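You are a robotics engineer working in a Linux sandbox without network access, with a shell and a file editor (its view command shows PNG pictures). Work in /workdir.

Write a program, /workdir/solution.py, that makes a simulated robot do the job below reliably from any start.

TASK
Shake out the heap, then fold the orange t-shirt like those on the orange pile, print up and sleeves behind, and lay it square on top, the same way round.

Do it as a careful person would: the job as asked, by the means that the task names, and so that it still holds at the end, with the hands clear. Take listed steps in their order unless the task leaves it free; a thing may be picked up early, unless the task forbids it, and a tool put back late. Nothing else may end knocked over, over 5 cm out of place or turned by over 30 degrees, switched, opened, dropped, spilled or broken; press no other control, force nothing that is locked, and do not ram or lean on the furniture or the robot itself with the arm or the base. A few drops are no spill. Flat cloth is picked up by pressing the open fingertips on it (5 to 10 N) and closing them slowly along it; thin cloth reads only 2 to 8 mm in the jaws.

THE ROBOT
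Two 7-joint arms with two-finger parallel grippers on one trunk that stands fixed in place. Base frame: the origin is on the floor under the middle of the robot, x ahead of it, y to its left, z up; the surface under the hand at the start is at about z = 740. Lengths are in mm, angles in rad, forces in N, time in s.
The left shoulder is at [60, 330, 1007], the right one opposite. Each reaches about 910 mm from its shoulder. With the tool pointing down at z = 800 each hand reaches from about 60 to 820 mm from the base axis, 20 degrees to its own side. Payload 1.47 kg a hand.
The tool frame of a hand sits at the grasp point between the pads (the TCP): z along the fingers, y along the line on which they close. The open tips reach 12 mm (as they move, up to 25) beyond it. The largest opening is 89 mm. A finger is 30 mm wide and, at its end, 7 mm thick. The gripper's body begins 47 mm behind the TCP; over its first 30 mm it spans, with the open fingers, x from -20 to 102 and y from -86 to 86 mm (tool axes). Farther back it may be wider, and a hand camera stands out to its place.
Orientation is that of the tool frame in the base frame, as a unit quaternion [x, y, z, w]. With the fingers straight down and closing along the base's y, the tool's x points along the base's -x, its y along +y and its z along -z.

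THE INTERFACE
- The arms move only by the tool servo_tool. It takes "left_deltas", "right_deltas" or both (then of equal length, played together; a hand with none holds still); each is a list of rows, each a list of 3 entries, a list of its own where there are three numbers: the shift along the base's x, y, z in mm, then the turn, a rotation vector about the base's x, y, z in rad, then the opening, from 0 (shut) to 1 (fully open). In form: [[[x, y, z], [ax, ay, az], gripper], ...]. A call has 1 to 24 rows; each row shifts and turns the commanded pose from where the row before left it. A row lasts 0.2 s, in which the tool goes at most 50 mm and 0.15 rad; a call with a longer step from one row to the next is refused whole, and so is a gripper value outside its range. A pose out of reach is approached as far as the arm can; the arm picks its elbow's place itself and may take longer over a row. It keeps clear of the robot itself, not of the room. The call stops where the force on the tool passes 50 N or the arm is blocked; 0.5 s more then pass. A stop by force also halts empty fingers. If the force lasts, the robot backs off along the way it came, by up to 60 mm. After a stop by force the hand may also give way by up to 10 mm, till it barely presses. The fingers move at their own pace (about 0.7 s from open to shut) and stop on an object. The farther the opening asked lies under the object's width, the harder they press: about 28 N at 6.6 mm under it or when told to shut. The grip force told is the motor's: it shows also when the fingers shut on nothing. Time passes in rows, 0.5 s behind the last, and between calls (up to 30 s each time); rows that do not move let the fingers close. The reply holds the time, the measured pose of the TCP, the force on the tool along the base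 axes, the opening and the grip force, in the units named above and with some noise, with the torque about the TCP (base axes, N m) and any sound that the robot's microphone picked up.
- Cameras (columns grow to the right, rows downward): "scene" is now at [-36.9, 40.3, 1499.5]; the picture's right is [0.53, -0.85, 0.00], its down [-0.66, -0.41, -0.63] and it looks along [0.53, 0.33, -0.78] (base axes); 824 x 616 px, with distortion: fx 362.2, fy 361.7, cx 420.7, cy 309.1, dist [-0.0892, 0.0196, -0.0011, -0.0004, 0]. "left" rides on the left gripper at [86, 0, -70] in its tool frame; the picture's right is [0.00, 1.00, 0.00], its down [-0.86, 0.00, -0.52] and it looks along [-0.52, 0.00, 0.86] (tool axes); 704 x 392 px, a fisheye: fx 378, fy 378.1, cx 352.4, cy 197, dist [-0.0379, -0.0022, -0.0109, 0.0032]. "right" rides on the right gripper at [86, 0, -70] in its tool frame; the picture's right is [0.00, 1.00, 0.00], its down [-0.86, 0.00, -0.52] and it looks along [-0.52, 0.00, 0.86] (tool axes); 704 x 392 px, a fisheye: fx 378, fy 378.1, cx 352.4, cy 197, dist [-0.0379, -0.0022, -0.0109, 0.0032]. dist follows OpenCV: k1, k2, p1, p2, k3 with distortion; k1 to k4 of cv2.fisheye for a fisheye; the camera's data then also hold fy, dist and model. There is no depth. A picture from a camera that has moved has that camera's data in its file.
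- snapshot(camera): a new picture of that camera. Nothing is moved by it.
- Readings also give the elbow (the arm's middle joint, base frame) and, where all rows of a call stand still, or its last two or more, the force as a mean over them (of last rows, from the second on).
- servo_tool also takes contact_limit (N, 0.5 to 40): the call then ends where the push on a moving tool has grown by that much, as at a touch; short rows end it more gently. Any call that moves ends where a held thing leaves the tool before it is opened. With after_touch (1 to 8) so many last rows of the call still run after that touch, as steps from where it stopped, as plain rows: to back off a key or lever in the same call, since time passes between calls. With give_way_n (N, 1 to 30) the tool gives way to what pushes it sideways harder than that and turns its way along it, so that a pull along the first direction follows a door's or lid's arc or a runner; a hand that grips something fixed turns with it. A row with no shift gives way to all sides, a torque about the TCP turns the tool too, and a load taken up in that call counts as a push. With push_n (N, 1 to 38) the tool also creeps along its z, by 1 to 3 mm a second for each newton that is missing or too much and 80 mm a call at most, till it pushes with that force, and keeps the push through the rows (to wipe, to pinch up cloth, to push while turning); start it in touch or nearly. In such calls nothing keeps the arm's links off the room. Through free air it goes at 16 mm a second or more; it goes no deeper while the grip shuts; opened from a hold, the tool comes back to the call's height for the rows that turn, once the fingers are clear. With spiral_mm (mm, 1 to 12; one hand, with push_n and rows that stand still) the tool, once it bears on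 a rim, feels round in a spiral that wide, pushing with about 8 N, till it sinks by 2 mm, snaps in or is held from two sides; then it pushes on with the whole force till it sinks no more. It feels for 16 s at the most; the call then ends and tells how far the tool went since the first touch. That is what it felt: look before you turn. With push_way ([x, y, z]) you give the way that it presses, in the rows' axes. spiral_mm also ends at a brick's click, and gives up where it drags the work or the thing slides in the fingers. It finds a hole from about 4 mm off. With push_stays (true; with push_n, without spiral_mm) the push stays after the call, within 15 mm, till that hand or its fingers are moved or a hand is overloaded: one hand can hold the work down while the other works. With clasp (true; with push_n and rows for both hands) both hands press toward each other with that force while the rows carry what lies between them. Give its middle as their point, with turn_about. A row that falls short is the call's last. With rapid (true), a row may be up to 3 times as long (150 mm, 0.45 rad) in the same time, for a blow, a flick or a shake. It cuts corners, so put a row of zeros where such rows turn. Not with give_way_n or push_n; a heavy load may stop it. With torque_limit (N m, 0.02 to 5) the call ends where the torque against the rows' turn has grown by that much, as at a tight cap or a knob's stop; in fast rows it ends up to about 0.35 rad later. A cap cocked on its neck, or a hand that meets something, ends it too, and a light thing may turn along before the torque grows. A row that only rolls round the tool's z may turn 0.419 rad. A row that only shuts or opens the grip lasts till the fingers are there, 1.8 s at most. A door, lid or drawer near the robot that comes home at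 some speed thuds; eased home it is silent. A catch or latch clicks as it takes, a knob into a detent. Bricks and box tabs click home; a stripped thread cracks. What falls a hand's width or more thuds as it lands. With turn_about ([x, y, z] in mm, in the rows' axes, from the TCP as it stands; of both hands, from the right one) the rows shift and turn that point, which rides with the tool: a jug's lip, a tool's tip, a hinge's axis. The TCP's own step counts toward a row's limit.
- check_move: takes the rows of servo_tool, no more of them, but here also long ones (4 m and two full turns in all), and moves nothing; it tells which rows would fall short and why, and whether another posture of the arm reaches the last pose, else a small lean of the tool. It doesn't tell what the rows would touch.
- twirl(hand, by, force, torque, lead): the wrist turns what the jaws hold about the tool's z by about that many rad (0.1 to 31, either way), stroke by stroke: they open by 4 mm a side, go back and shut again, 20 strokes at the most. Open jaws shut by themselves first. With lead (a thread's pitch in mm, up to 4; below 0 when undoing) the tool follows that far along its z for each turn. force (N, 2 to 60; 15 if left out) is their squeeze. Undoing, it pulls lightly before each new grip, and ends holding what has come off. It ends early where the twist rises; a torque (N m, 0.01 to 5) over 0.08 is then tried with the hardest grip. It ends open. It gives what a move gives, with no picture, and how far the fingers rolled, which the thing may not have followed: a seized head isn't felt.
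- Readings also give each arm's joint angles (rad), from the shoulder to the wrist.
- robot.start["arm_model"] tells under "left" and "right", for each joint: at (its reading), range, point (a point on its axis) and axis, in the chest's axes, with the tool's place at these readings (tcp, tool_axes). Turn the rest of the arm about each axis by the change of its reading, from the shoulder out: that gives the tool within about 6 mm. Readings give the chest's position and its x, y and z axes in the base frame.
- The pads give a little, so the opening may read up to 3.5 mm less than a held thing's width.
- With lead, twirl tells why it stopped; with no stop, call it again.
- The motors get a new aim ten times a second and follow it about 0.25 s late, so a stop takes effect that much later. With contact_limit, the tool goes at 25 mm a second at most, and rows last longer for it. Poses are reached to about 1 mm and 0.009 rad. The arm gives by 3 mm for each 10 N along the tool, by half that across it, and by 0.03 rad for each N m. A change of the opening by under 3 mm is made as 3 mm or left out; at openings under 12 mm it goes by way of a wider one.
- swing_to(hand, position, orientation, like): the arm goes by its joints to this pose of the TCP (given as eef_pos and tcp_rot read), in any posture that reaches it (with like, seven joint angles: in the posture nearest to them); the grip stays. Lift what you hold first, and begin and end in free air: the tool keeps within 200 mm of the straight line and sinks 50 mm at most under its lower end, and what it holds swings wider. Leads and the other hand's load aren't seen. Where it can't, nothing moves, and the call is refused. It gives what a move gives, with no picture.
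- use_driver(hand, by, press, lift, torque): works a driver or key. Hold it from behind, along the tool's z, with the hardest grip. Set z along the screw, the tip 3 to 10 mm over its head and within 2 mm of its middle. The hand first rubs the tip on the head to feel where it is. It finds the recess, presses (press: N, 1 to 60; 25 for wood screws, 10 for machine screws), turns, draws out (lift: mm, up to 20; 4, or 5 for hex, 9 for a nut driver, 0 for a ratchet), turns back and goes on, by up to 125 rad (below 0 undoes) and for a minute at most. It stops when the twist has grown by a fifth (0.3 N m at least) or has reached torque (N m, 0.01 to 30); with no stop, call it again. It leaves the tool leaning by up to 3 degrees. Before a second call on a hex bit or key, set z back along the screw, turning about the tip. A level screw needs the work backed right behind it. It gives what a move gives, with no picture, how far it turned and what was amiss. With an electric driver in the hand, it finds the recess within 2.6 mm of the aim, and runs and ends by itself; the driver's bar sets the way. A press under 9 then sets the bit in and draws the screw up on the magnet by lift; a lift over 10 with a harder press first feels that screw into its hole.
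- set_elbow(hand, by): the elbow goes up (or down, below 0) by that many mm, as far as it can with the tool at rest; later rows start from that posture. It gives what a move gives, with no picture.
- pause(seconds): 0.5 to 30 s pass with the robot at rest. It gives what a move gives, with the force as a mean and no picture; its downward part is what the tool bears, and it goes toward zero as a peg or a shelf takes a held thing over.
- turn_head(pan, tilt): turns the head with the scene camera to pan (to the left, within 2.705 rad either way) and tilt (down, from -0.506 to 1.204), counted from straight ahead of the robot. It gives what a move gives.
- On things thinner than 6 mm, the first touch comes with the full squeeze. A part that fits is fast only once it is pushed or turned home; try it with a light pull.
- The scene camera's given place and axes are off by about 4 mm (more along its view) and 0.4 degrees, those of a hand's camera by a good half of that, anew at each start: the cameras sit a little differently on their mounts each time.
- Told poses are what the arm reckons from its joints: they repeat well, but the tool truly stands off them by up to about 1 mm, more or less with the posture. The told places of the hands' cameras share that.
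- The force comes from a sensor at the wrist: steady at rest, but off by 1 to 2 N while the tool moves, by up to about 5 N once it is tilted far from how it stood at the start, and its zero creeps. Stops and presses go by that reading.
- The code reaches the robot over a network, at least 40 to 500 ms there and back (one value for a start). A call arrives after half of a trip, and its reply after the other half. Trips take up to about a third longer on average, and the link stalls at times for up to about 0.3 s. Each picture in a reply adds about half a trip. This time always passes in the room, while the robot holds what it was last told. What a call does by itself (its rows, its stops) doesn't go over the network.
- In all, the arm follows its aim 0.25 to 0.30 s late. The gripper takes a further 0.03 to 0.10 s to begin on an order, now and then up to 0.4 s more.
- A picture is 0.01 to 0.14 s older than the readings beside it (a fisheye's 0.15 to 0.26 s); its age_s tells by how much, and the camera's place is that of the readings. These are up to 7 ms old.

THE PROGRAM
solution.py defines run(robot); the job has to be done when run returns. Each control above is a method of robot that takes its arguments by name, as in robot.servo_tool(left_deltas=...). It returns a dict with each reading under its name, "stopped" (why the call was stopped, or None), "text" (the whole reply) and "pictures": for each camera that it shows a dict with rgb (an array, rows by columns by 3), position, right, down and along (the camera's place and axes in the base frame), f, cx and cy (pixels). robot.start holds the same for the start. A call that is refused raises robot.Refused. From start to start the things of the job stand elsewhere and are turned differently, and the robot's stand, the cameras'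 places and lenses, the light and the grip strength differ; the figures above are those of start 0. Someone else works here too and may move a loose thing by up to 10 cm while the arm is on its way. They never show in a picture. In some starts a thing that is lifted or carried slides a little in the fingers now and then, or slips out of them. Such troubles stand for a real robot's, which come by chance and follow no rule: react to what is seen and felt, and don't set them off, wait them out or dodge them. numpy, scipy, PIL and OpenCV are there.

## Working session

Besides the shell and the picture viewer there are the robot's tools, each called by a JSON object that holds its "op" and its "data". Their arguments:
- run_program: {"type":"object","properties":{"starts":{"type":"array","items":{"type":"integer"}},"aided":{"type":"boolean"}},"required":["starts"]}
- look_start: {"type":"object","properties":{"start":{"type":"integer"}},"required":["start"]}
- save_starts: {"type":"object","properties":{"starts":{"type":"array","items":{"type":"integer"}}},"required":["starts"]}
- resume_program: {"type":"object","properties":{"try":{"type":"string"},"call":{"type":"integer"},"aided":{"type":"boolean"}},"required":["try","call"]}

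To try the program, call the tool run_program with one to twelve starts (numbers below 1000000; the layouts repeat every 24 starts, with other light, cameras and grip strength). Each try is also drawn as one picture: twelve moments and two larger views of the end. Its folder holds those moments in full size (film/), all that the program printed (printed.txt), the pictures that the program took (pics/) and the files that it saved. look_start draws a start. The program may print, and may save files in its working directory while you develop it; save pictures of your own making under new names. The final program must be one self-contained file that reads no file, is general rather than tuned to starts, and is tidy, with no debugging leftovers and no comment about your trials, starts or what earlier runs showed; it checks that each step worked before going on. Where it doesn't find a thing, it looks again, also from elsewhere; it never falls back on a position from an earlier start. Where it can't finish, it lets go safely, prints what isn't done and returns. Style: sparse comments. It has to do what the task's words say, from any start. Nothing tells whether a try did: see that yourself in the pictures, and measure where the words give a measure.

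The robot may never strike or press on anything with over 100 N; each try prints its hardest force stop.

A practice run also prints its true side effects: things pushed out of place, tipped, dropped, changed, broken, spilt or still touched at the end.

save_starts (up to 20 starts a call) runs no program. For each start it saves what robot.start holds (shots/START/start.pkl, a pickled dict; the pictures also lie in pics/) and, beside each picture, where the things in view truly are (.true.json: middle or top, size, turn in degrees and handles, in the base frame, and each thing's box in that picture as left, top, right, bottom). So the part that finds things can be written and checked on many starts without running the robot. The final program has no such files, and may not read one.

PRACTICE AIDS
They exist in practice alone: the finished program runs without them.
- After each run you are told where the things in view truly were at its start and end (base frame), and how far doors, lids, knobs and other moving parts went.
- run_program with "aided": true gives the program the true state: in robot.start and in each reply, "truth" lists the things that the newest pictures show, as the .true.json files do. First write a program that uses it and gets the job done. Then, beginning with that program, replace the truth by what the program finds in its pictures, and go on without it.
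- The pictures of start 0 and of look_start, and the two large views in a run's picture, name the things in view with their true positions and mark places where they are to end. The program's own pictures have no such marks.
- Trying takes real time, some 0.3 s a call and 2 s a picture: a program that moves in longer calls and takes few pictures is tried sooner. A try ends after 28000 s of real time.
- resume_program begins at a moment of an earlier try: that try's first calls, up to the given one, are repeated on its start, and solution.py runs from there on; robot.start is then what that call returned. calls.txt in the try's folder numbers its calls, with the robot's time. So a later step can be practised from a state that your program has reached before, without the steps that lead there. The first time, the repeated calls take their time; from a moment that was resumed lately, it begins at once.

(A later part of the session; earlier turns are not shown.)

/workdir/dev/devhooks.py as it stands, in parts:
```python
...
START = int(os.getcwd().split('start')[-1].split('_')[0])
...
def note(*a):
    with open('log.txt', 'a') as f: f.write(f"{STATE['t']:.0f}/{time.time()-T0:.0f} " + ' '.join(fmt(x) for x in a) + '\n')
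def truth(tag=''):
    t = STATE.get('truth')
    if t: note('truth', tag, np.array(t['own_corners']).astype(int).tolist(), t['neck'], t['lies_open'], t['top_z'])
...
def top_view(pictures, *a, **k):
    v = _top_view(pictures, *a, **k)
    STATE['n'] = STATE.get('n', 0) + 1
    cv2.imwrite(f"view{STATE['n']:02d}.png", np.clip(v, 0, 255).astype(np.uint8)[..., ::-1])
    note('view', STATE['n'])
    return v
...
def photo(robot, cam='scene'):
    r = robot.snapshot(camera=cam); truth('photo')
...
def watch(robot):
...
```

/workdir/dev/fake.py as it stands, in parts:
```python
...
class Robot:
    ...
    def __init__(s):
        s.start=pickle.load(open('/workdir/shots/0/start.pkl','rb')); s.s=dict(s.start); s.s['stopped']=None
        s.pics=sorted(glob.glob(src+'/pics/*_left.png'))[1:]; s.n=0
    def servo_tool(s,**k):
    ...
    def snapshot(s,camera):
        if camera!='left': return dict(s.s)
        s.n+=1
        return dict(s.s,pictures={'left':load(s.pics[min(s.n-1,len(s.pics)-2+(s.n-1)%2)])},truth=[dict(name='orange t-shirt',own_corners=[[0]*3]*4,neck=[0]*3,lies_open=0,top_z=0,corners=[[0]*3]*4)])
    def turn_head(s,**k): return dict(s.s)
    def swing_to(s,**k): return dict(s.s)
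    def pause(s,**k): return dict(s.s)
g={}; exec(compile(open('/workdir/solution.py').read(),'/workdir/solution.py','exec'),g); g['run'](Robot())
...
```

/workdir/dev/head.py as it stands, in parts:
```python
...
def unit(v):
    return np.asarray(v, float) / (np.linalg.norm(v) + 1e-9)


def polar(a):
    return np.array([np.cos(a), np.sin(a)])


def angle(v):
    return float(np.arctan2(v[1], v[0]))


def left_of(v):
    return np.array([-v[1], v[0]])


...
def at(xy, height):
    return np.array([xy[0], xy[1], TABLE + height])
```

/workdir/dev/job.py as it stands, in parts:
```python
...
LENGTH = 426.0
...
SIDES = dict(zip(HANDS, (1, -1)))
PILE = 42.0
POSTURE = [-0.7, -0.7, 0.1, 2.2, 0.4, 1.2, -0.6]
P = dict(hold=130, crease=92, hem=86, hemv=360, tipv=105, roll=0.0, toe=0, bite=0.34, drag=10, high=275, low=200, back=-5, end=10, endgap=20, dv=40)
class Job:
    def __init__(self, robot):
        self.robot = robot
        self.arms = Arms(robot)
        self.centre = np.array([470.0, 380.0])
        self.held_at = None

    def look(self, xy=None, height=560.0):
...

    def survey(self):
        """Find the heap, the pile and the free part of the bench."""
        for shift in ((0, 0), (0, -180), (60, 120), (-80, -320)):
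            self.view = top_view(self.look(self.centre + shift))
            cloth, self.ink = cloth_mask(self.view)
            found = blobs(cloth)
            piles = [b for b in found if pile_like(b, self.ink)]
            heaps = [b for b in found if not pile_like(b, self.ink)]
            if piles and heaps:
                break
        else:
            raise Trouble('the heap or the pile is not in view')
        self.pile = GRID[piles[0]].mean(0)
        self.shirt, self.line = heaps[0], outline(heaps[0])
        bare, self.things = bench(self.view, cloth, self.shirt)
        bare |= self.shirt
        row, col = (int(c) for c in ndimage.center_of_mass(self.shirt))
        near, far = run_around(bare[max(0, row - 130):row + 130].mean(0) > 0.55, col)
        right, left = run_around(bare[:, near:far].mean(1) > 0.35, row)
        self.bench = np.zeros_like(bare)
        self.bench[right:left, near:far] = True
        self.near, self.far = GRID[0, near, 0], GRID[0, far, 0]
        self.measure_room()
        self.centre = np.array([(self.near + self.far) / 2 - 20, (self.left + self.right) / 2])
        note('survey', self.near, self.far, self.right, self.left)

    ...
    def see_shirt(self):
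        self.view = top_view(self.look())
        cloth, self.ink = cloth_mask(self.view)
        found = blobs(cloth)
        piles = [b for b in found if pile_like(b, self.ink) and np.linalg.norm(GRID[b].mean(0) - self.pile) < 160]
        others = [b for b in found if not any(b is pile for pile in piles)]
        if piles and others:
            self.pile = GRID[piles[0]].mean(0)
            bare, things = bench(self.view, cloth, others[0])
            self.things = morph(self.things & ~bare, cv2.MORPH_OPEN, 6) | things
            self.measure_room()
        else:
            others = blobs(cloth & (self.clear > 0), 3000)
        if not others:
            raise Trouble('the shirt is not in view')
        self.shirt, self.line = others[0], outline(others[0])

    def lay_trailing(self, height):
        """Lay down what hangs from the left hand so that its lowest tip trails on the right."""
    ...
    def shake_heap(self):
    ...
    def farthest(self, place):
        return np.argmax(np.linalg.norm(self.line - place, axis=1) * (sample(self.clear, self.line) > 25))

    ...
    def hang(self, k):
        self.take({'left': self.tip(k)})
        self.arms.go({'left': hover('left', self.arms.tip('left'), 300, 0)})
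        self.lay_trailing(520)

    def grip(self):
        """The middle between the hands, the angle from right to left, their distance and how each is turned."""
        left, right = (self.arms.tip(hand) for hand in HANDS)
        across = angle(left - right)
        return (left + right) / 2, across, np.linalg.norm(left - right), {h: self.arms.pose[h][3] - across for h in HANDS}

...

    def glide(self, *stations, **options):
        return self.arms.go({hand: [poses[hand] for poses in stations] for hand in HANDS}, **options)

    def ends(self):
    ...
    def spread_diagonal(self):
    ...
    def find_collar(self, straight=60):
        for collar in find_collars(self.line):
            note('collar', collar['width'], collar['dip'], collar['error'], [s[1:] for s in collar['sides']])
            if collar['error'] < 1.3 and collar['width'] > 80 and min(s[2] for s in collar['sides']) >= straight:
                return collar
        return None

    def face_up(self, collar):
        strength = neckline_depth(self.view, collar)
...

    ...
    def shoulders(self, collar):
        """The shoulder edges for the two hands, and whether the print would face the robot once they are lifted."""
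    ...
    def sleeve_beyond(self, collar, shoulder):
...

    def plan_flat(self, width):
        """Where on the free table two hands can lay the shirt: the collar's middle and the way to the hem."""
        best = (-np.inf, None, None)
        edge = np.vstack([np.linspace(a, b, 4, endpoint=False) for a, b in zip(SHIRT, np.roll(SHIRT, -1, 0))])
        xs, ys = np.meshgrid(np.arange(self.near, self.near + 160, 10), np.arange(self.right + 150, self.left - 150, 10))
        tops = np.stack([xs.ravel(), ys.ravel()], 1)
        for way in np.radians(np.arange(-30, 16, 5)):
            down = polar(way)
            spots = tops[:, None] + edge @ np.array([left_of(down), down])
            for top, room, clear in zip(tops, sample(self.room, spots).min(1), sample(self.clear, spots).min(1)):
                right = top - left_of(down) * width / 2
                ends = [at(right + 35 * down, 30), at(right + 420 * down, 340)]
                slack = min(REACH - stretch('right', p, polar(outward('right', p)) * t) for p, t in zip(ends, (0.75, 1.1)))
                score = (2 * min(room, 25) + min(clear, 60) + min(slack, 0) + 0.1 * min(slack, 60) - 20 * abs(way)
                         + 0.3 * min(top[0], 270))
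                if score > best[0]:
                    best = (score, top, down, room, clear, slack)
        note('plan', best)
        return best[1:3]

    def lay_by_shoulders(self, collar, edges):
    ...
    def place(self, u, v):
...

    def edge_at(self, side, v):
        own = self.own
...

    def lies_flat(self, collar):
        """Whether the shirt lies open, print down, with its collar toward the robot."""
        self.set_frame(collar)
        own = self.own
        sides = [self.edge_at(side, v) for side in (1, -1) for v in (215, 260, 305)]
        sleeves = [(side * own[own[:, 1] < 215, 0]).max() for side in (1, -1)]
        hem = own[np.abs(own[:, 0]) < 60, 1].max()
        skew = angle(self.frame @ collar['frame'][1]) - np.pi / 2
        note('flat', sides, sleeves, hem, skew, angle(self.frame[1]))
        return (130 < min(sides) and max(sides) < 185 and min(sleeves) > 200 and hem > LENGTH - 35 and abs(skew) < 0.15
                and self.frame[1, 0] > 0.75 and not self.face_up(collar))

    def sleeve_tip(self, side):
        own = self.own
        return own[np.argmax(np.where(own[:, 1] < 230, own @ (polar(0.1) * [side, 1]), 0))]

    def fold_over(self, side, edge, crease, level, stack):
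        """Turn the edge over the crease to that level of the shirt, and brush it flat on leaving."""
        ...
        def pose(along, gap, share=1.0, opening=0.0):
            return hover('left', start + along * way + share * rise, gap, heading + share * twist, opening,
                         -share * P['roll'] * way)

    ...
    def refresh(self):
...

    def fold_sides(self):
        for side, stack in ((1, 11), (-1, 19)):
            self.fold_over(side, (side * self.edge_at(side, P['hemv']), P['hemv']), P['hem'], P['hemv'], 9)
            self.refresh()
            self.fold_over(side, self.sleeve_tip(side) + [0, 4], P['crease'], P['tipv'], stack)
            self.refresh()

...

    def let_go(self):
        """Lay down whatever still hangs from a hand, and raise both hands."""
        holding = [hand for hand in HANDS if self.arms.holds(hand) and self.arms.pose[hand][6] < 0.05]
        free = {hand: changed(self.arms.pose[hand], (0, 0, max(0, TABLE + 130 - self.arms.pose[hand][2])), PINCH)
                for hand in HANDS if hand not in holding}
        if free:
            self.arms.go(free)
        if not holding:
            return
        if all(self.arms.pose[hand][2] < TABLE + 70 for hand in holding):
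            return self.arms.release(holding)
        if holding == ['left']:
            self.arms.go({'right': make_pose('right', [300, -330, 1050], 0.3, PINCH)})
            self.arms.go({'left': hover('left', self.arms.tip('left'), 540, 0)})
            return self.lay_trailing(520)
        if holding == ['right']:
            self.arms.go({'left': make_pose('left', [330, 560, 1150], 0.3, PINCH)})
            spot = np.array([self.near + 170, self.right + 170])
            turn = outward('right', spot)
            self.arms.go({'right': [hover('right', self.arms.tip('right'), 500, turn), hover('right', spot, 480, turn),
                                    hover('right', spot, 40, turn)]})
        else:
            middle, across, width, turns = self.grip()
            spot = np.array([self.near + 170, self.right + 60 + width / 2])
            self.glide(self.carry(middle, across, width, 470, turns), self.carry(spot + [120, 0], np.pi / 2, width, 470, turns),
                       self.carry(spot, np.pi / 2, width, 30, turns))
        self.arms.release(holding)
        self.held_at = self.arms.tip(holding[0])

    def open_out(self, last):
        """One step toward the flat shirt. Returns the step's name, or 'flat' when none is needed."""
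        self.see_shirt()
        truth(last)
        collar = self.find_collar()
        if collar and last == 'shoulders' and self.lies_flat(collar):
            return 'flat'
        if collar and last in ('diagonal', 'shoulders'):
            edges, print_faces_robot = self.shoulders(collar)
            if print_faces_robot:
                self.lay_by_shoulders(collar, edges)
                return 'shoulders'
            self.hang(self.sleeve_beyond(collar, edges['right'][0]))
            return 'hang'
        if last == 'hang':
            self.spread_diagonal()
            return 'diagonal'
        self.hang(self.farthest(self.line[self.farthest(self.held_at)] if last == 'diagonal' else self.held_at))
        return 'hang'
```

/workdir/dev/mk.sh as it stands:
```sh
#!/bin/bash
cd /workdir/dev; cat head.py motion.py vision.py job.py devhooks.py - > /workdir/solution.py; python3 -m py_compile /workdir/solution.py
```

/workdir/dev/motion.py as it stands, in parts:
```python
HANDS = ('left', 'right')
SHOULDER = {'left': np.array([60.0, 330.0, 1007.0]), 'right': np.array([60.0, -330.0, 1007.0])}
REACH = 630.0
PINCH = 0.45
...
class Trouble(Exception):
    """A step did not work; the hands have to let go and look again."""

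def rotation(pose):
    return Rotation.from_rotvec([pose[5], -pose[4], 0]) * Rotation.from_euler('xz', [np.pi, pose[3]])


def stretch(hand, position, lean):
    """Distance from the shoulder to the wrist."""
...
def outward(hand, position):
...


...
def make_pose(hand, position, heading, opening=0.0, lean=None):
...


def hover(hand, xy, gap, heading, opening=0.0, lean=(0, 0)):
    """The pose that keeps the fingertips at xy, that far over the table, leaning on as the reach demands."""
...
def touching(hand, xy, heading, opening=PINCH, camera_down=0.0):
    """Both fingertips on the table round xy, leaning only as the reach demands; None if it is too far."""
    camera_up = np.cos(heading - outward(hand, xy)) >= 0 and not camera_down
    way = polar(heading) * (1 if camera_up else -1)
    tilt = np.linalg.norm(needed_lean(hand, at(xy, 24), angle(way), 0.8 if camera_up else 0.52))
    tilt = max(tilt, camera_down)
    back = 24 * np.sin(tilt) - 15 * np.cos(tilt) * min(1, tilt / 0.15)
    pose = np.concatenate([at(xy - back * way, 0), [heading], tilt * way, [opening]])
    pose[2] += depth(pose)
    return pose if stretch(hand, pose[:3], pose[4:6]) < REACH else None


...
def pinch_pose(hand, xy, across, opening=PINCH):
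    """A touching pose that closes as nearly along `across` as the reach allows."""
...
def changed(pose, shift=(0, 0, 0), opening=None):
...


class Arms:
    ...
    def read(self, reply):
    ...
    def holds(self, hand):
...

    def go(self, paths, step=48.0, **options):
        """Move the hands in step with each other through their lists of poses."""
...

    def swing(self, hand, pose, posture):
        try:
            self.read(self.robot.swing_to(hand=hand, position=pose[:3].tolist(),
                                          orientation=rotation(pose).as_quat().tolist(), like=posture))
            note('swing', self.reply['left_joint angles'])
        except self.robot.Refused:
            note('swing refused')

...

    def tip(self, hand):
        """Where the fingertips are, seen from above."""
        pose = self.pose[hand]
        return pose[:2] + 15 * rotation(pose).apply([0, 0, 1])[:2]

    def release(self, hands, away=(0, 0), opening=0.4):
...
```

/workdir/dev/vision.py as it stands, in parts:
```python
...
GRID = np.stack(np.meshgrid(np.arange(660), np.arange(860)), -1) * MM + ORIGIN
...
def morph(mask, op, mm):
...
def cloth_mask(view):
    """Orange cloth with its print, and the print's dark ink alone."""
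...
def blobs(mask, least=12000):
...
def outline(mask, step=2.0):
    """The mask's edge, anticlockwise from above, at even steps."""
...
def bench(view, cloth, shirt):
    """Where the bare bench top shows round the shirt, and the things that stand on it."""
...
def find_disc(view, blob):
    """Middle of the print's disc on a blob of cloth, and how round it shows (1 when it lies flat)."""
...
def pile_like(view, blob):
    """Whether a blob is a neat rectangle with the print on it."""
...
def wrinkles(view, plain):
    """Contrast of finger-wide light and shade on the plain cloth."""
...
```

```bash
cd /workdir/dev; python3 - <<'E'
s=open('motion.py').read()
s=s.replace("0.8 if camera_up else 0.52","0.8 if camera_up else 0.56")
a=s.index("    def swing("); b=s.index("    def tip(")
s=s[:a]+'''    def reach(self, paths, within, **options):
        """Like go, but a hand that falls short of its last pose tries again."""
        for _ in range(3):
            short = self.go(paths, **options)
            if short < within:
                return
            note('short', short, self.reply['text'][:300])
            paths = {hand: np.atleast_2d(path)[-1] for hand, path in paths.items()}
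        raise Trouble('a hand cannot get to its place')

    def untwist(self, hand):
        """Bring an elbow that has wandered round back over its arm."""
        joints, pose = self.reply[hand + '_joint angles'], self.pose[hand]
        if abs(joints[2]) > 1.2:
            posture = [outward(hand, pose), -0.3, 0, 2.0, 0, 1.3, joints[6]]
            try:
                self.read(self.robot.swing_to(hand=hand, position=pose[:3].tolist(),
                                              orientation=rotation(pose).as_quat().tolist(), like=posture))
            except self.robot.Refused:
                self.read(self.robot.set_elbow(hand=hand, by=150))
            note('swing', hand, joints, self.reply[hand + '_joint angles'])

    def pinch(self, poses, slides, thickness=4.0, force=7.0, least=1.4):
        """Press on the cloth and close along it, while each hand slides a little. Returns the hands left empty."""
        self.reach({hand: changed(pose, (0, 0, thickness + 65)) for hand, pose in poses.items()}, 8, step=90, rapid=True)
        if self.go({hand: changed(pose, (0, 0, thickness + 1)) for hand, pose in poses.items()}, contact_limit=9) > 20:
            raise Trouble('a hand cannot get down to the cloth')
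        self.go({hand: [changed(self.pose[hand], np.append((1 - share) * slides[hand], 0), share * pose[6])
                        for share in (1, 1, 0.8, 0.6, 0.36, 0, 0)] for hand, pose in poses.items()},
                push_n=force, push_way=[0, 0, -1])
        note('pinch', [(self.reply[h + '_gripper_width'], self.reply[h + '_gripper_force'], self.pose[h][2] - poses[h][2]) for h in poses])
        return [hand for hand in poses if self.reply[hand + '_gripper_width'] < least]

'''+s[b:]
open('motion.py','w').write(s)

s=open('job.py').read()
a=s.index("POSTURE ="); b=s.index("    def survey(")
s=s[:a]+'''STEPS = 34
P = dict(hold=130, crease=84, hem=80, hemv=355, tipv=85, toe=0, bite=0.34, origin=122, drag=10, high=275, low=200, back=-5, end=10,
         endgap=20, dv=40, dopen=0.56, widen=6, sweep=35, drop=0, sopen=0.25, redo=0)


class Job:
    def __init__(self, robot):
        self.robot = robot
        self.arms = Arms(robot)
        self.centre, self.far = np.array([470.0, 380.0]), 640.0
        self.held_at = None

    def parked(self, hand, beside):
        """A pose high over the bench that keeps out of the other hand's way."""
        if hand == 'left':
            return make_pose(hand, [450, max(520, beside + 420), 1150], 0.0, PINCH)
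        return make_pose(hand, [min(560, self.far - 170), min(-170, beside - 420), 1050], 0.9, PINCH)

    def look(self, hand, xy, height):
        """Two pictures from one place over xy, which between them see past the fingers."""
        pictures = []
        for lean in (0.56, 0.16):
            pose = np.array([*at(xy, height), 0, lean, 0, 1])
            pose[:3] -= rotation(pose).apply([86, 0, -70])
            while stretch(hand, pose[:3], pose[4:6]) > REACH:
                pose[:3] -= 10 * unit(pose[:3] - SHOULDER[hand])
            self.arms.go({h: [pose if h == hand else self.parked(h, xy[1])] * 2 for h in HANDS}, step=100, rapid=True)
            if not pictures:
                for h in HANDS:
                    self.arms.untwist(h)
            pictures.append(self.robot.snapshot(camera=hand)['pictures'][hand])
        return pictures

'''+s[b:]
s=s.replace("self.look(self.centre + shift)","self.look('left', self.centre + shift, 560)").replace("top_view(self.look())","top_view(self.look('left', self.centre, 560))")
s=s.replace("pile_like(b, self.ink)","pile_like(self.view, b)")
s=s.replace("""            heaps = [b for b in found if not pile_like(self.view, b)]
""","""            heaps = [b for b in found if not any(b is pile for pile in piles)]
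""")
s=s.replace("""    def glide(self, *stations, **options):
        return self.arms.go({hand: [poses[hand] for poses in stations] for hand in HANDS}, **options)
""","""    def glide(self, *stations, **options):
        self.arms.reach({hand: [poses[hand] for poses in stations] for hand in HANDS}, 40, **options)
""")
s=s.replace("""                ends = [at(right + 35 * down, 30), at(right + 420 * down, 340)]
                slack = min(REACH - stretch('right', p, polar(outward('right', p)) * t) for p, t in zip(ends, (0.75, 1.1)))
""","""                reaches = ((at(right + 35 * down, 30), 0.75), (at(right + 420 * down, 340), 1.1),
                           (at(top + 40 * down - 84 * left_of(down), 30), 0.42))
                slack = min(REACH - stretch('right', p, polar(outward('right', p)) * tilt) for p, tilt in reaches)
""")
s=s.replace("score = (2 * min(room, 25) + min(clear, 60) + min(slack, 0) + 0.1 * min(slack, 60)","score = (2 * min(room, 25) + min(clear, 60) + 2 * min(slack, 0) + 0.1 * min(slack, 60)")
a=s.index("        hem = own[np.abs(own[:, 0]) < 60, 1].max()"); b=s.index("    def sleeve_tip(")
s=s[:a]+'''        hem = min(own[np.abs(own[:, 0] - u) < 15, 1].max(initial=0) for u in (-110, 0, 110))
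        skew = angle(self.frame @ collar['frame'][1]) - np.pi / 2
        note('flat', sides, sleeves, hem, skew, angle(self.frame[1]))
        return (140 < min(sides) and max(sides) < 175 and min(sleeves) > 200 and hem > LENGTH - 20 and abs(skew) < 0.12
                and self.frame[1, 0] > 0.75 and self.shoulder_pinch('right', 84, 40) is not None and not self.face_up(collar))

'''+s[b:]
s=s.replace("""            return hover('left', start + along * way + share * rise, gap, heading + share * twist, opening,
                         -share * P['roll'] * way)""","""            return hover('left', start + along * way + share * rise, gap, heading + share * twist, opening)""")
a=s.index("    def fold_sides(")
s=s[:a]+'''    def excess(self, side):
        """The point that stands out farthest on that side of the strip, and by how much."""
        own = self.own
        over = side * own[:, 0] - np.interp(own[:, 1], (60, 160, LENGTH), (102, 88, 80))
        return own[np.argmax(over)], over.max()

    def fold_sides(self):
        for side, stack in ((1, 11), (-1, 19)):
            self.fold_over(side, (side * self.edge_at(side, P['hemv']), P['hemv']), P['hem'], P['hemv'], 9)
            self.refresh()
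            self.fold_over(side, self.sleeve_tip(side) + [0, 4], P['crease'], P['tipv'], stack)
            self.refresh()
            point, over = self.excess(side)
            if over > 30:
                self.fold_over(side, point, P['crease'], point[1], stack)
                self.refresh()
        narrowest = min(self.edge_at(side, v) for side in (1, -1) for v in range(60, 400, 30))
        note('strip', narrowest, [self.excess(side)[1] for side in (1, -1)])
        if narrowest < 52 or max(self.excess(side)[1] for side in (1, -1)) > 18:
            raise Trouble('the sides are not folded straight')

    def see_stack(self, height):
        view = top_view(self.look('right', self.pile, 480), height)
        found = blobs(cloth_mask(view)[0])
        return view, sorted(found, key=lambda b: np.linalg.norm(GRID[b].mean(0) - self.pile))

    def see_pile(self):
        """The pile's middle, and the way to its collar: the print's disc lies the other way."""
        for _ in range(3):
            view, found = self.see_stack(PILE - 8)
            piles = [b for b in found if pile_like(view, b)]
            if not piles:
                continue
            centre, size, turn = cv2.minAreaRect(outline(piles[0]).astype(np.float32))
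            moved, self.pile = np.linalg.norm(self.pile - centre), np.array(centre)
            self.disc = find_disc(view, piles[0])[0]
            self.pile_way = max((polar(np.radians(turn + k)) for k in (0, 90, 180, 270)),
                                key=lambda way: way @ (self.pile - self.disc))
            note('pile', self.pile, size, np.degrees(angle(self.pile_way)))
            if moved < 50:
                return
        raise Trouble('the pile is not in view')

    @staticmethod
    def facing_out(hand, xy, way):
        """The heading that closes the jaws along the way, with the camera turned from the other hand."""
        return outward(hand, xy) + np.clip(angle(way) + SIDES[hand] * 1.45 - outward(hand, xy), -2.75, 2.75)

    def shoulder_pinch(self, hand, u, v):
        xy = self.place(SIDES[hand] * u, v)
        return touching(hand, xy, self.facing_out(hand, xy, self.frame[1]), P['dopen'], 0.2)

    def drape(self):
        """Lift the strip by its shoulders, trail its lower half onto the pile and lay the upper half back over it."""
        down = self.frame[1]
        empty = list(HANDS)
        for deeper in (0, 8, 4):
            poses = {hand: self.shoulder_pinch(hand, np.clip(self.edge_at(SIDES[hand], 55) - 10, 74, 84), P['dv'] + deeper)
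                     for hand in empty}
            if any(pose is None for pose in poses.values()):
                raise Trouble('the shoulders are out of reach')
            empty = self.arms.pinch(poses, {hand: 5 * down for hand in empty}, 7, 8, 2.3)
            if not empty:
                break
            self.arms.release(empty)
        else:
            raise Trouble('the pinch is empty')
        middle, _, width, _ = self.grip()
        aside, held = self.frame @ (middle - self.top)
        hanging = LENGTH - held
        note('drape', width, aside, held)

        def station(xy, way, gap, widen=P['widen']):
            poses = {}
            for hand, side in SIDES.items():
                spot = xy + side * (width + widen) / 2 * left_of(way)
                poses[hand] = hover(hand, spot, gap, self.facing_out(hand, spot, way), lean=-0.22 * side * left_of(way))
            return poses

        self.glide(station(middle + 15 * down, down, 50), station(middle + 130 * down, down, 220),
                   station(middle + 240 * down, down, hanging + 80), step=35)
        way = self.pile_way
        fold = self.pile - P['origin'] * way + (aside - 2) * left_of(way)

        def over(along, gap):
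            return station(fold + along * way, way, PILE + gap)

        self.glide(over(175, hanging + 38), over(175, hanging + 20), step=30)
        photo(self.robot)
        self.glide(over(140, hanging - 15), over(P['drag'], P['high']), step=25)
        photo(self.robot)
        self.glide(over(P['back'], P['low']), step=25)
        photo(self.robot)
        end = 222 - held + P['end']
        self.glide(over(end - 30, P['endgap'] + 30), over(end, P['endgap']), step=25)
        photo(self.robot)
        if not all(self.arms.holds(hand) for hand in HANDS):
            raise Trouble('a shoulder slipped')
        self.arms.go({hand: [changed(self.arms.pose[hand], (*(along * way), up), P['sopen'])
                             for along, up in ((2, 0), (4, 0), (P['sweep'], -P['drop']), (P['sweep'] + 20, 90))] for hand in HANDS}, step=30)

    def faults(self):
        """What is wrong with the shirt as it lies on the pile, each with its share of what is allowed."""
        view, found = self.see_stack(PILE + 20)
        disc, roundness = find_disc(view, found[0]) if found else (None, 0)
        if disc is None or len(found) > 1:
            return {'it does not lie print up on the pile': 9.0}
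        frame = np.array([left_of(self.pile_way), self.pile_way])
        u, v = frame @ (outline(found[0]) - self.pile).T
        aside, ahead = frame @ (disc - self.disc)
        a, b = np.moveaxis((GRID - disc) @ frame.T, -1, 0)
        plain = (morph(found[0], cv2.MORPH_ERODE, 12) & (np.hypot(a, b) > 44) & (b > -80) & (b < 58)
                 & ((np.abs(a) > 60) | (b > -35)))
        note('faults', [u.min(), u.max(), v.min(), v.max()], aside, ahead, roundness, wrinkles(view, plain))
        return {'it stands out at a side': (np.abs(u).max() - 90) / 18,
                'it stands out at an end': (np.abs(v).max() - 109) / 23,
                'it lies off the middle': max(abs(aside) / 16, abs(ahead - 12) / 26),
                'it is not smooth': max((1 - roundness) / 0.14, wrinkles(view, plain) / 0.056)}

    def take_back(self):
        """Pick the shirt off the pile and trail it out on the bench."""
        self.arms.go({'right': self.parked('right', self.pile[1])})
        for along in (55, -20):
            pose = pinch_pose('left', self.pile + along * self.pile_way, angle(self.pile_way))
            if not self.arms.pinch({'left': pose}, {'left': np.zeros(2)}, PILE + 20):
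                self.arms.go({'left': hover('left', self.arms.tip('left'), PILE + 520, -0.5)}, step=35)
                return self.lay_trailing(520)
            self.arms.release(['left'])
        raise Trouble('the shirt is not on the pile')

'''+s[s.index("    def let_go("):s.index("    def open_out(")]+'''    def open_out(self, last, again):
        """One step toward the flat shirt, chosen by what the last one has left. Returns the stage reached."""
        self.see_shirt()
        truth(last)
        collar = self.find_collar()
        if collar and last in ('shoulders', 'lost') and self.lies_flat(collar):
            return 'flat'
        if collar and last in ('diagonal', 'shoulders', 'lost') and again < 2:
            edges, print_faces_robot = self.shoulders(collar)
            if print_faces_robot:
                self.lay_by_shoulders(collar, edges)
                return 'shoulders'
            self.hang(self.sleeve_beyond(collar, edges['right'][0]))
            return 'hung'
        if last == 'hung':
            self.spread_diagonal()
            return 'diagonal'
        self.hang(self.farthest(self.line[self.farthest(self.held_at)] if last == 'diagonal' else self.held_at))
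        return 'shaken' if last == 'fetched' else 'hung'

    def advance(self, stage, again):
        if stage == 'unseen':
            self.survey()
            return 'heap'
        if stage == 'heap':
            if again:
                self.see_shirt()
            self.shake_heap()
            return 'shaken'
        if stage == 'flat':
            self.fold_sides()
            self.see_pile()
            self.drape()
            return 'piled'
        if stage == 'astray':
            self.take_back()
            return 'fetched'
        return self.open_out(stage, again)
'''
s=s.replace("        self.held_at = None\n","        self.held_at = self.centre\n")
s=s.replace("make_pose('right', [300, -330, 1050], 0.3, PINCH)","self.parked('right', 100)").replace("make_pose('left', [330, 560, 1150], 0.3, PINCH)","self.parked('left', 200)")
s=s.replace("raise Trouble('the shirt is not in view')","raise Missing('the shirt is not on the bench')")
open('job.py','w').write(s)
s=open('motion.py').read()
s=s.replace('''def rotation(pose):''','''class Missing(Trouble):
    """The shirt is not on the free part of the bench."""


def rotation(pose):''',1)
open('motion.py','w').write(s)
E
cat >> devhooks.py <<'E'
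def side_photo(job):
    p=np.array([*at(job.pile+[0,200],150),np.pi/2,0,-0.95,1.0]); hi=changed(p,(0,0,150))
    job.arms.go({'left':[hi,p]},step=90,rapid=True)
    job.robot.snapshot(camera='left'); job.arms.go({'left':[hi]},step=90,rapid=True)
    t=STATE.get('truth')
    if t: note('corners',(np.array(t['corners'])[:,:2]-job.pile)@np.array([left_of(job.pile_way),job.pile_way]).T.round(3).tolist().__class__(np.array([left_of(job.pile_way),job.pile_way]).T.tolist()) if 0 else ((np.array(t['corners'])[:,:2]-job.pile)@np.array([left_of(job.pile_way),job.pile_way]).T).round().astype(int).tolist())
E
python3 - <<'E'
s=open('/workdir/dev/devhooks.py').read()
a=s.index("    if t: note('corners'")
s=s[:a]+"    if t: note('corners',((np.array(t['corners'])[:,:2]-job.pile)@np.array([left_of(job.pile_way),job.pile_way]).T).round().astype(int).tolist())\n"
open('/workdir/dev/devhooks.py','w').write(s)
E
cat > main1.py <<'E'


def run(robot):
    watch(robot)
    P.update(VARY(ORDER.index(START))); note('P',P)
    job=Job(robot)
    robot.turn_head(pan=0.1,tilt=1.05)
    stage, again, tries = 'unseen', 0, 0
    for spare in range(P.get('steps',14), 0, -1):
        try:
            if stage == 'piled':
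                faults = job.faults(); truth('end'); note('shares', list(faults.values())); side_photo(job)
                tries += 1
                if tries > P['redo']: break
                reached = 'astray'
            else:
                reached = job.advance(stage, again)
        except (Trouble, robot.Refused) as trouble:
            note('TROUBLE', trouble)
            job.let_go()
            if stage == 'unseen' or (stage == 'heap' and again < 2): reached = stage
            else: reached = 'astray' if isinstance(trouble, Missing) else 'lost'
        again = again + 1 if reached == stage else 0
        stage = reached
E
cat > vary.py <<'E'
ORDER=[24,25,27,26,28,43,30,46,35,36,39,45]
def VARY(k):
    return dict(zip(('widen','end','endgap','sweep','drop','dopen'),[(16,10,20,35,0,.56),(6,22,20,35,0,.56),(16,10,14,45,6,.56),(6,10,20,35,0,.56),(24,10,20,35,0,.56),(16,10,20,45,8,.56),
       (6,10,14,45,6,.56),(16,10,20,35,0,.48),(16,0,14,45,6,.56),(24,10,14,45,6,.56),(16,22,20,35,0,.56),(12,10,16,45,6,.5)][k]))
E
cat vary.py main1.py | ./mk.sh
python3 - <<'E'
s=open('/workdir/dev/fake.py').read()
s=s.replace("""        if camera!='left': return dict(s.s)
        s.n+=1
""","""        if camera=='scene': return dict(s.s)
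        s.n+=1
""").replace("pictures={'left':load","pictures={camera:load").replace("glob.glob(src+'/pics/*_left.png'))[1:]","glob.glob(src+'/pics/*_left.png')+glob.glob(src+'/pics/*_right.png'))[2:]").replace("s.s['stopped']=None","s.s['stopped']=None; s.s['text']=''")
s=s.replace("    def pause(","    def set_elbow(s,**k): return dict(s.s)\n    def pause(")
open('/workdir/dev/fake.py','w').write(s)
E
python3 fake.py 014_start8 24 | cut -c1-200 | grep -v view; python3 fake.py 014_start19 43 | grep -E 'plan|flat|TROU'|head -3
```

```text
0/0 P {'hold': 130, 'crease': 84, 'hem': 80, 'hemv': 355, 'tipv': 85, 'toe': 0, 'bite': 0.34, 'origin': 122, 'drag': 10, 'high': 275, 'low': 200, 'back': -5, 'end': 10, 'endgap': 20, 'dv': 40, 'dopen'
5/0 survey 249 784 28.5 738
18/1 truth shaken [[0 0 0] [0 0 0] [0 0 0] [0 0 0]] [0 0 0] 0 0
21/1 pinch [[3 0 6]]
32/1 truth hung [[0 0 0] [0 0 0] [0 0 0] [0 0 0]] [0 0 0] 0 0
38/1 pinch [[3 0 6] [3 0 6]]
42/1 diagonal 389
52/1 truth diagonal [[0 0 0] [0 0 0] [0 0 0] [0 0 0]] [0 0 0] 0 0
52/1 collar 106 10.7 0.68 [[0.423 96] [0.368 96]]
52/2 face 0.00895 0
58/2 pinch [[3 0 5] [3 0 5]]
58/2 plan [197 [289.  328.5] [1. 0.] 41.5 62.6 55.1]
65/2 shoulders 323 73.7
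76/2 truth shoulders [[0 0 0] [0 0 0] [0 0 0] [0 0 0]] [0 0 0] 0 0
76/2 collar 104 9.74 0.731 [[0.504 96] [0.497 96]]
76/2 flat [158 156 156 158 159 158] [238 249] 423 -0.0477 -0.0475
76/2 face 0.00624 0
79/2 pinch [[3 0 5]]
79/2 fold 1 [157 355] 61.8 8.88e-16
84/3 edges 1 [283.57 329.78] [109 145 180 200 167 80 78 78 79 78] [119 199 245 219 154 152 153 152 151 144] 0
87/3 pinch [[3 0 5]]
87/3 fold 1 [200.16 170.5 ] 101 0
94/3 edges 1 [283.57 329.78] [106 98 86 86 86 84 79 78 79 77] [119 199 245 219 190 152 153 152 151 144] 0
97/3 pinch [[3 0 5]]
97/3 fold -1 [-151 355] 56.3 1.78e-15
102/3 edges 1 [283.57 329.78] [102 97 84 81 83 83 80 78 80 80] [103 137 161 191 181 83 81 76 71 69] 0
105/3 pinch [[3 0 5]]
105/3 fold -1 [-196.78  185.97] 97.8 -8.88e-16
112/4 edges 1 [283.57 329.78] [106 99 87 85 86 85 82 78 79 79] [104 98 85 85 82 77 74 73 69 69] 0
112/4 strip 70 [4 2.23]
115/4 pile [394.9  -78.63] [180 219] -5.16
121/4 pinch [[3 0 8] [3 0 8]]
121/4 drape 142 5.27e-15 43.4
134/4 truth photo [[0 0 0] [0 0 0] [0 0 0] [0 0 0]] [0 0 0] 0 0
137/4 truth photo [[0 0 0] [0 0 0] [0 0 0] [0 0 0]] [0 0 0] 0 0
139/4 truth photo [[0 0 0] [0 0 0] [0 0 0] [0 0 0]] [0 0 0] 0 0
143/4 truth photo [[0 0 0] [0 0 0] [0 0 0] [0 0 0]] [0 0 0] 0 0
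150/4 faults [-91.6 101 -104 130] 6.72 36.6 0.973 0.038
150/4 truth end [[0 0 0] [0 0 0] [0 0 0] [0 0 0]] [0 0 0] 0 0
150/4 shares [0.587 0.929 0.948 0.678]
152/4 corners [[43 -400] [43 -400] [43 -400] [43 -400]]

59/2 plan [175 [284.5 517.5] [ 0.98 -0.17] 32.5 47.5 0.893]
76/2 flat [155 153 153 159 159 159] [238 236] 399 -0.0258 -0.349
83/2 plan [175 [284.5 517.5] [ 0.98 -0.17] 32.5 47.5 0.483]
```

{"op": "run_program", "data": {"starts": [24,25,27,26,28,43,30,46,35,36,39,45], "aided": true}}

```text
start 24: the program ran to its end; ended at 278 s after 128 calls; force stops 0; side effects: none; picture: runs/015_start24/film.png
truly, at the start (base frame, mm): orange t-shirt middle [441.0, 376.0, 772.0], its own corners (two of the hem, then the upper outer ends) [[438.0, 438.0, 742.0], [438.0, 389.0, 741.0], [345.0, 344.0, 741.0], [512.0, 424.0, 741.0]], the middle of its top edge [420.0, 288.0, 744.0], 20% lying open; folded orange t-shirt middle [353.0, 34.0, 771.0], turned -83.0 degrees; folded orange t-shirt middle [365.0, 43.0, 750.0], turned -85.0 degrees; card tray middle [615.0, -45.0, 762.0], turned -90.0 degrees; preamp leaflet middle [824.0, 130.0, 873.0], turned -90.0 degrees
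truly, at the end (base frame, mm): orange t-shirt middle [361.0, 30.0, 796.0], its own corners (two of the hem, then the upper outer ends) [[410.0, 35.0, 789.0], [426.0, -21.0, 788.0], [413.0, -41.0, 794.0], [396.0, 108.0, 788.0]], the middle of its top edge [430.0, 33.0, 821.0], 26% lying open; folded orange t-shirt middle [353.0, 34.0, 771.0], turned -83.0 degrees; folded orange t-shirt middle [365.0, 43.0, 750.0], turned -85.0 degrees

start 25: the program ran to its end; ended at 196 s after 107 calls; force stops 0; side effects: none; picture: runs/015_start25/film.png
truly, at the start (base frame, mm): orange t-shirt middle [419.0, 384.0, 772.0], its own corners (two of the hem, then the upper outer ends) [[422.0, 322.0, 742.0], [422.0, 371.0, 741.0], [515.0, 416.0, 741.0], [348.0, 336.0, 741.0]], the middle of its top edge [440.0, 472.0, 744.0], 20% lying open; folded orange t-shirt middle [356.0, 15.0, 771.0], turned -94.0 degrees; folded orange t-shirt middle [366.0, 14.0, 750.0], turned -97.0 degrees; card tray middle [615.0, -45.0, 762.0], turned -90.0 degrees; preamp leaflet middle [824.0, 130.0, 873.0], turned -90.0 degrees
truly, at the end (base frame, mm): orange t-shirt middle [365.0, 18.0, 793.0], its own corners (two of the hem, then the upper outer ends) [[413.0, 15.0, 789.0], [421.0, -8.0, 787.0], [413.0, 30.0, 793.0], [427.0, -24.0, 794.0]], the middle of its top edge [475.0, -4.0, 769.0], 29% lying open; folded orange t-shirt middle [356.0, 15.0, 771.0], turned -94.0 degrees; folded orange t-shirt middle [366.0, 14.0, 750.0], turned -97.0 degrees
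truly, parts that move: blue box inner wall turns from 90 (shut) to 0 (open) degrees: -0 at the start, -0 to -0 on the way, -0 at the end

start 27: the program ran to its end; ended at 219 s after 107 calls; force stops 0; side effects: none; picture: runs/015_start27/film.png
truly, at the start (base frame, mm): orange t-shirt middle [569.0, 334.0, 772.0], its own corners (two of the hem, then the upper outer ends) [[572.0, 272.0, 742.0], [572.0, 321.0, 741.0], [665.0, 366.0, 741.0], [498.0, 286.0, 741.0]], the middle of its top edge [590.0, 422.0, 744.0], 20% lying open; folded orange t-shirt middle [512.0, -80.0, 771.0], turned -88.0 degrees; folded orange t-shirt middle [522.0, -76.0, 750.0], turned -91.0 degrees; card tray middle [765.0, -95.0, 762.0], turned -90.0 degrees
truly, at the end (base frame, mm): orange t-shirt middle [510.0, -77.0, 794.0], its own corners (two of the hem, then the upper outer ends) [[572.0, -63.0, 793.0], [584.0, -113.0, 792.0], [540.0, -181.0, 774.0], [571.0, -106.0, 797.0]], the middle of its top edge [623.0, -88.0, 783.0], 29% lying open; folded orange t-shirt middle [512.0, -80.0, 771.0], turned -88.0 degrees; folded orange t-shirt middle [522.0, -76.0, 750.0], turned -91.0 degrees; card tray middle [765.0, -95.0, 762.0], turned -90.0 degrees
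truly, parts that move: blue box inner wall turns from 90 (shut) to 0 (open) degrees: -0 at the start, -0 to -0 on the way, -0 at the end; blue box wall top turns from 90 (shut) to 0 (open) degrees: -0 at the start, -0 to -0 on the way, -0 at the end

start 26: the program ran to its end; ended at 204 s after 107 calls; force stops 0; side effects: none; picture: runs/015_start26/film.png
truly, at the start (base frame, mm): orange t-shirt middle [469.0, 434.0, 772.0], its own corners (two of the hem, then the upper outer ends) [[472.0, 372.0, 742.0], [471.0, 421.0, 741.0], [565.0, 466.0, 741.0], [398.0, 387.0, 741.0]], the middle of its top edge [490.0, 523.0, 744.0], 20% lying open; folded orange t-shirt middle [387.0, 42.0, 771.0], turned -87.0 degrees; folded orange t-shirt middle [398.0, 47.0, 750.0], turned -90.0 degrees; card tray middle [660.0, 10.0, 762.0], turned -88.0 degrees; earplug case middle [430.0, -245.0, 749.0], turned -2.0 degrees
truly, at the end (base frame, mm): orange t-shirt middle [386.0, 41.0, 795.0], its own corners (two of the hem, then the upper outer ends) [[440.0, 40.0, 790.0], [455.0, 26.0, 792.0], [418.0, 42.0, 791.0], [456.0, 13.0, 799.0]], the middle of its top edge [494.0, 29.0, 783.0], 28% lying open; folded orange t-shirt middle [387.0, 42.0, 771.0], turned -87.0 degrees; folded orange t-shirt middle [398.0, 47.0, 750.0], turned -90.0 degrees
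truly, parts that move: blue box inner wall turns from 90 (shut) to 0 (open) degrees: -0 at the start, -0 to -0 on the way, -0 at the end; blue box wall top turns from 90 (shut) to 0 (open) degrees: -0 at the start, -0 to -0 on the way, -0 at the end

start 28: the program ran to its end; ended at 201 s after 107 calls; force stops 0; side effects: none; picture: runs/015_start28/film.png
truly, at the start (base frame, mm): orange t-shirt middle [419.0, 434.0, 772.0], its own corners (two of the hem, then the upper outer ends) [[422.0, 372.0, 742.0], [421.0, 421.0, 741.0], [515.0, 466.0, 741.0], [348.0, 387.0, 741.0]], the middle of its top edge [440.0, 523.0, 744.0], 20% lying open; folded orange t-shirt middle [326.0, 1.0, 771.0], turned -89.0 degrees; folded orange t-shirt middle [336.0, 4.0, 750.0], turned -92.0 degrees; card tray middle [600.0, 26.0, 762.0], turned -90.0 degrees; earplug case middle [380.0, -245.0, 749.0], turned -2.0 degrees
truly, at the end (base frame, mm): orange t-shirt middle [319.0, 9.0, 794.0], its own corners (two of the hem, then the upper outer ends) [[383.0, 52.0, 788.0], [373.0, -84.0, 783.0], [359.0, 23.0, 791.0], [374.0, -20.0, 795.0]], the middle of its top edge [428.0, -3.0, 783.0], 31% lying open; folded orange t-shirt middle [326.0, 1.0, 771.0], turned -89.0 degrees; folded orange t-shirt middle [336.0, 4.0, 750.0], turned -92.0 degrees; card tray middle [600.0, 26.0, 762.0], turned -90.0 degrees
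truly, parts that move: blue box inner wall turns from 90 (shut) to 0 (open) degrees: -0 at the start, -0 to -0 on the way, -0 at the end; blue box wall top turns from 90 (shut) to 0 (open) degrees: -0 at the start, -0 to -0 on the way, -0 at the end; blue box front wall turns from 90 (shut) to 0 (open) degrees: -0 at the start, -0 to -0 on the way, -0 at the end

start 43: the program ran to its end; ended at 190 s after 107 calls; force stops 0; side effects: none; picture: runs/015_start43/film.png
truly, at the start (base frame, mm): orange t-shirt middle [469.0, 434.0, 772.0], its own corners (two of the hem, then the upper outer ends) [[472.0, 372.0, 742.0], [471.0, 421.0, 741.0], [565.0, 466.0, 741.0], [398.0, 387.0, 741.0]], the middle of its top edge [490.0, 523.0, 744.0], 20% lying open; folded orange t-shirt middle [396.0, 114.0, 771.0], turned -95.0 degrees; folded orange t-shirt middle [406.0, 111.0, 750.0], turned -98.0 degrees; card tray middle [665.0, 5.0, 762.0], turned -90.0 degrees
truly, at the end (base frame, mm): orange t-shirt middle [381.0, 108.0, 791.0], its own corners (two of the hem, then the upper outer ends) [[448.0, 105.0, 792.0], [435.0, 12.0, 758.0], [391.0, 57.0, 786.0], [432.0, 171.0, 797.0]], the middle of its top edge [485.0, 97.0, 785.0], 31% lying open; folded orange t-shirt middle [396.0, 114.0, 771.0], turned -95.0 degrees; folded orange t-shirt middle [406.0, 111.0, 750.0], turned -98.0 degrees
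truly, parts that move: blue box inner wall turns from 90 (shut) to 0 (open) degrees: -0 at the start, -0 to -0 on the way, -0 at the end; blue box wall top turns from 90 (shut) to 0 (open) degrees: -0 at the start, -0 to -0 on the way, -0 at the end

start 30: the program ran to its end; ended at 196 s after 107 calls; force stops 0; side effects: none; picture: runs/015_start30/film.png
truly, at the start (base frame, mm): orange t-shirt middle [519.0, 434.0, 772.0], its own corners (two of the hem, then the upper outer ends) [[522.0, 372.0, 742.0], [521.0, 421.0, 741.0], [615.0, 466.0, 741.0], [448.0, 387.0, 741.0]], the middle of its top edge [540.0, 523.0, 744.0], 20% lying open; folded orange t-shirt middle [442.0, 63.0, 771.0], turned -82.0 degrees; folded orange t-shirt middle [454.0, 73.0, 750.0], turned -85.0 degrees; card tray middle [712.0, -8.0, 762.0], turned -89.0 degrees; earplug case middle [480.0, -245.0, 749.0], turned -2.0 degrees
truly, at the end (base frame, mm): orange t-shirt middle [447.0, 56.0, 795.0], its own corners (two of the hem, then the upper outer ends) [[505.0, 55.0, 796.0], [520.0, 40.0, 789.0], [482.0, -5.0, 792.0], [480.0, 98.0, 791.0]], the middle of its top edge [555.0, 58.0, 783.0], 28% lying open; folded orange t-shirt middle [442.0, 63.0, 771.0], turned -82.0 degrees; folded orange t-shirt middle [454.0, 73.0, 750.0], turned -85.0 degrees
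truly, parts that move: blue box inner wall turns from 90 (shut) to 0 (open) degrees: -0 at the start, -0 to -0 on the way, -0 at the end; blue box wall top turns from 90 (shut) to 0 (open) degrees: -0 at the start, -0 to -0 on the way, -0 at the end

start 46: the program ran to its end; ended at 252 s after 128 calls; force stops 0; side effects: none; picture: runs/015_start46/film.png
truly, at the start (base frame, mm): orange t-shirt middle [491.0, 426.0, 772.0], its own corners (two of the hem, then the upper outer ends) [[488.0, 488.0, 742.0], [488.0, 439.0, 741.0], [395.0, 394.0, 741.0], [562.0, 474.0, 741.0]], the middle of its top edge [470.0, 338.0, 744.0], 20% lying open; folded orange t-shirt middle [383.0, 68.0, 771.0], turned -85.0 degrees; folded orange t-shirt middle [395.0, 76.0, 750.0], turned -88.0 degrees; card tray middle [653.0, 4.0, 762.0], turned -89.0 degrees; earplug case middle [430.0, -245.0, 749.0], turned -2.0 degrees; valve carton middle [390.0, -335.0, 752.0], turned -94.0 degrees; pick tin middle [468.0, -340.0, 749.0], turned -85.0 degrees; guitar tuner middle [547.0, -335.0, 748.0], turned -93.0 degrees
truly, at the end (base frame, mm): orange t-shirt middle [379.0, 65.0, 794.0], its own corners (two of the hem, then the upper outer ends) [[450.0, 82.0, 790.0], [448.0, 31.0, 786.0], [422.0, 75.0, 787.0], [437.0, 43.0, 795.0]], the middle of its top edge [495.0, 62.0, 783.0], 29% lying open; folded orange t-shirt middle [383.0, 68.0, 771.0], turned -85.0 degrees; folded orange t-shirt middle [395.0, 76.0, 750.0], turned -88.0 degrees
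truly, parts that move: blue box inner wall turns from 90 (shut) to 0 (open) degrees: -0 at the start, -0 to -0 on the way, -0 at the end; blue box wall top turns from 90 (shut) to 0 (open) degrees: -0 at the start, -0 to -0 on the way, -0 at the end

start 35: the program ran to its end; ended at 199 s after 107 calls; force stops 0; side effects: none; picture: runs/015_start35/film.png
truly, at the start (base frame, mm): orange t-shirt middle [419.0, 434.0, 772.0], its own corners (two of the hem, then the upper outer ends) [[422.0, 372.0, 742.0], [421.0, 421.0, 741.0], [515.0, 466.0, 741.0], [348.0, 387.0, 741.0]], the middle of its top edge [440.0, 523.0, 744.0], 20% lying open; folded orange t-shirt middle [355.0, 47.0, 771.0], turned -88.0 degrees; folded orange t-shirt middle [365.0, 52.0, 750.0], turned -91.0 degrees; card tray middle [615.0, 5.0, 762.0], turned -90.0 degrees
truly, at the end (base frame, mm): orange t-shirt middle [348.0, 52.0, 796.0], its own corners (two of the hem, then the upper outer ends) [[417.0, 59.0, 796.0], [433.0, 35.0, 790.0], [396.0, 55.0, 794.0], [405.0, 28.0, 803.0]], the middle of its top edge [447.0, 38.0, 783.0], 27% lying open; folded orange t-shirt middle [355.0, 47.0, 771.0], turned -88.0 degrees; folded orange t-shirt middle [365.0, 52.0, 750.0], turned -91.0 degrees
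truly, parts that move: blue box inner wall turns from 90 (shut) to 0 (open) degrees: -0 at the start, -0 to -0 on the way, -0 at the end; blue box wall top turns from 90 (shut) to 0 (open) degrees: -0 at the start, -0 to -0 on the way, -0 at the end

start 36: the program ran to its end; ended at 331 s after 170 calls; force stops 0; side effects: none; picture: runs/015_start36/film.png
truly, at the start (base frame, mm): orange t-shirt middle [541.0, 376.0, 772.0], its own corners (two of the hem, then the upper outer ends) [[538.0, 438.0, 742.0], [538.0, 389.0, 741.0], [445.0, 344.0, 741.0], [612.0, 424.0, 741.0]], the middle of its top edge [520.0, 288.0, 744.0], 20% lying open; folded orange t-shirt middle [432.0, -91.0, 771.0], turned -91.0 degrees; folded orange t-shirt middle [442.0, -89.0, 750.0], turned -94.0 degrees; card tray middle [702.0, -78.0, 762.0], turned -89.0 degrees; earplug case middle [480.0, -295.0, 749.0], turned -2.0 degrees
truly, at the end (base frame, mm): orange t-shirt middle [425.0, -87.0, 794.0], its own corners (two of the hem, then the upper outer ends) [[504.0, -64.0, 784.0], [491.0, -119.0, 788.0], [464.0, -75.0, 786.0], [470.0, -111.0, 798.0]], the middle of its top edge [533.0, -109.0, 783.0], 29% lying open; folded orange t-shirt middle [432.0, -91.0, 771.0], turned -91.0 degrees; folded orange t-shirt middle [442.0, -89.0, 750.0], turned -94.0 degrees; card tray middle [702.0, -78.0, 762.0], turned -89.0 degrees
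truly, parts that move: blue box inner wall turns from 90 (shut) to 0 (open) degrees: -0 at the start, -0 to -0 on the way, -0 at the end; blue box wall top turns from 90 (shut) to 0 (open) degrees: -0 at the start, -0 to -0 on the way, -0 at the end; blue box front wall turns from 90 (shut) to 0 (open) degrees: -0 at the start, -0 to -0 on the way, -0 at the end; blue box left front ear turns from 90 (shut) to 0 (open) degrees: -0 at the start, -0 to -0 on the way, -0 at the end; blue box right front ear turns from 90 (shut) to 0 (open) degrees: -0 at the start, -0 to -0 on the way, -0 at the end

start 39: the program ran to its end; ended at 350 s after 172 calls; force stops 0; side effects: none; picture: runs/015_start39/film.png
truly, at the start (base frame, mm): orange t-shirt middle [541.0, 376.0, 772.0], its own corners (two of the hem, then the upper outer ends) [[538.0, 438.0, 742.0], [538.0, 389.0, 741.0], [445.0, 345.0, 741.0], [612.0, 424.0, 741.0]], the middle of its top edge [520.0, 288.0, 744.0], 20% lying open; folded orange t-shirt middle [451.0, 25.0, 771.0], turned -96.0 degrees; folded orange t-shirt middle [461.0, 22.0, 750.0], turned -98.0 degrees; card tray middle [715.0, -45.0, 762.0], turned -90.0 degrees
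truly, at the end (base frame, mm): orange t-shirt middle [459.0, 17.0, 795.0], its own corners (two of the hem, then the upper outer ends) [[520.0, 30.0, 791.0], [501.0, -38.0, 791.0], [506.0, 27.0, 796.0], [517.0, -8.0, 792.0]], the middle of its top edge [564.0, -5.0, 780.0], 29% lying open; folded orange t-shirt middle [451.0, 25.0, 771.0], turned -96.0 degrees; card tray middle [715.0, -45.0, 762.0], turned -90.0 degrees; folded orange t-shirt middle [461.0, 22.0, 750.0], turned -98.0 degrees; earplug case middle [480.0, -295.0, 749.0], turned -2.0 degrees; preamp leaflet middle [924.0, 130.0, 873.0], turned -90.0 degrees; guitar tuner middle [597.0, -385.0, 748.0], turned -93.0 degrees; pick tin middle [518.0, -390.0, 749.0], turned -85.0 degrees; valve carton middle [440.0, -385.0, 752.0], turned -94.0 degrees; harmonica middle [365.0, -375.0, 749.0], turned -87.0 degrees
truly, parts that move: blue box inner wall turns from 90 (shut) to 0 (open) degrees: -0 at the start, -0 to -0 on the way, -0 at the end

start 45: the program ran to its end; ended at 228 s after 107 calls; force stops 0; side effects: none; picture: runs/015_start45/film.png
truly, at the start (base frame, mm): orange t-shirt middle [569.0, 334.0, 772.0], its own corners (two of the hem, then the upper outer ends) [[572.0, 272.0, 742.0], [571.0, 321.0, 741.0], [665.0, 366.0, 741.0], [498.0, 287.0, 741.0]], the middle of its top edge [590.0, 423.0, 744.0], 20% lying open; folded orange t-shirt middle [486.0, -35.0, 771.0], turned -93.0 degrees; folded orange t-shirt middle [496.0, -35.0, 750.0], turned -96.0 degrees
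truly, at the end (base frame, mm): orange t-shirt middle [486.0, -35.0, 790.0], its own corners (two of the hem, then the upper outer ends) [[541.0, -40.0, 789.0], [521.0, -128.0, 748.0], [511.0, -33.0, 790.0], [544.0, -63.0, 790.0]], the middle of its top edge [605.0, -39.0, 779.0], 33% lying open; folded orange t-shirt middle [486.0, -35.0, 771.0], turned -93.0 degrees; folded orange t-shirt middle [496.0, -35.0, 750.0], turned -96.0 degrees
truly, parts that move: blue box inner wall turns from 90 (shut) to 0 (open) degrees: -0 at the start, -0 to -0 on the way, -0 at the end
```

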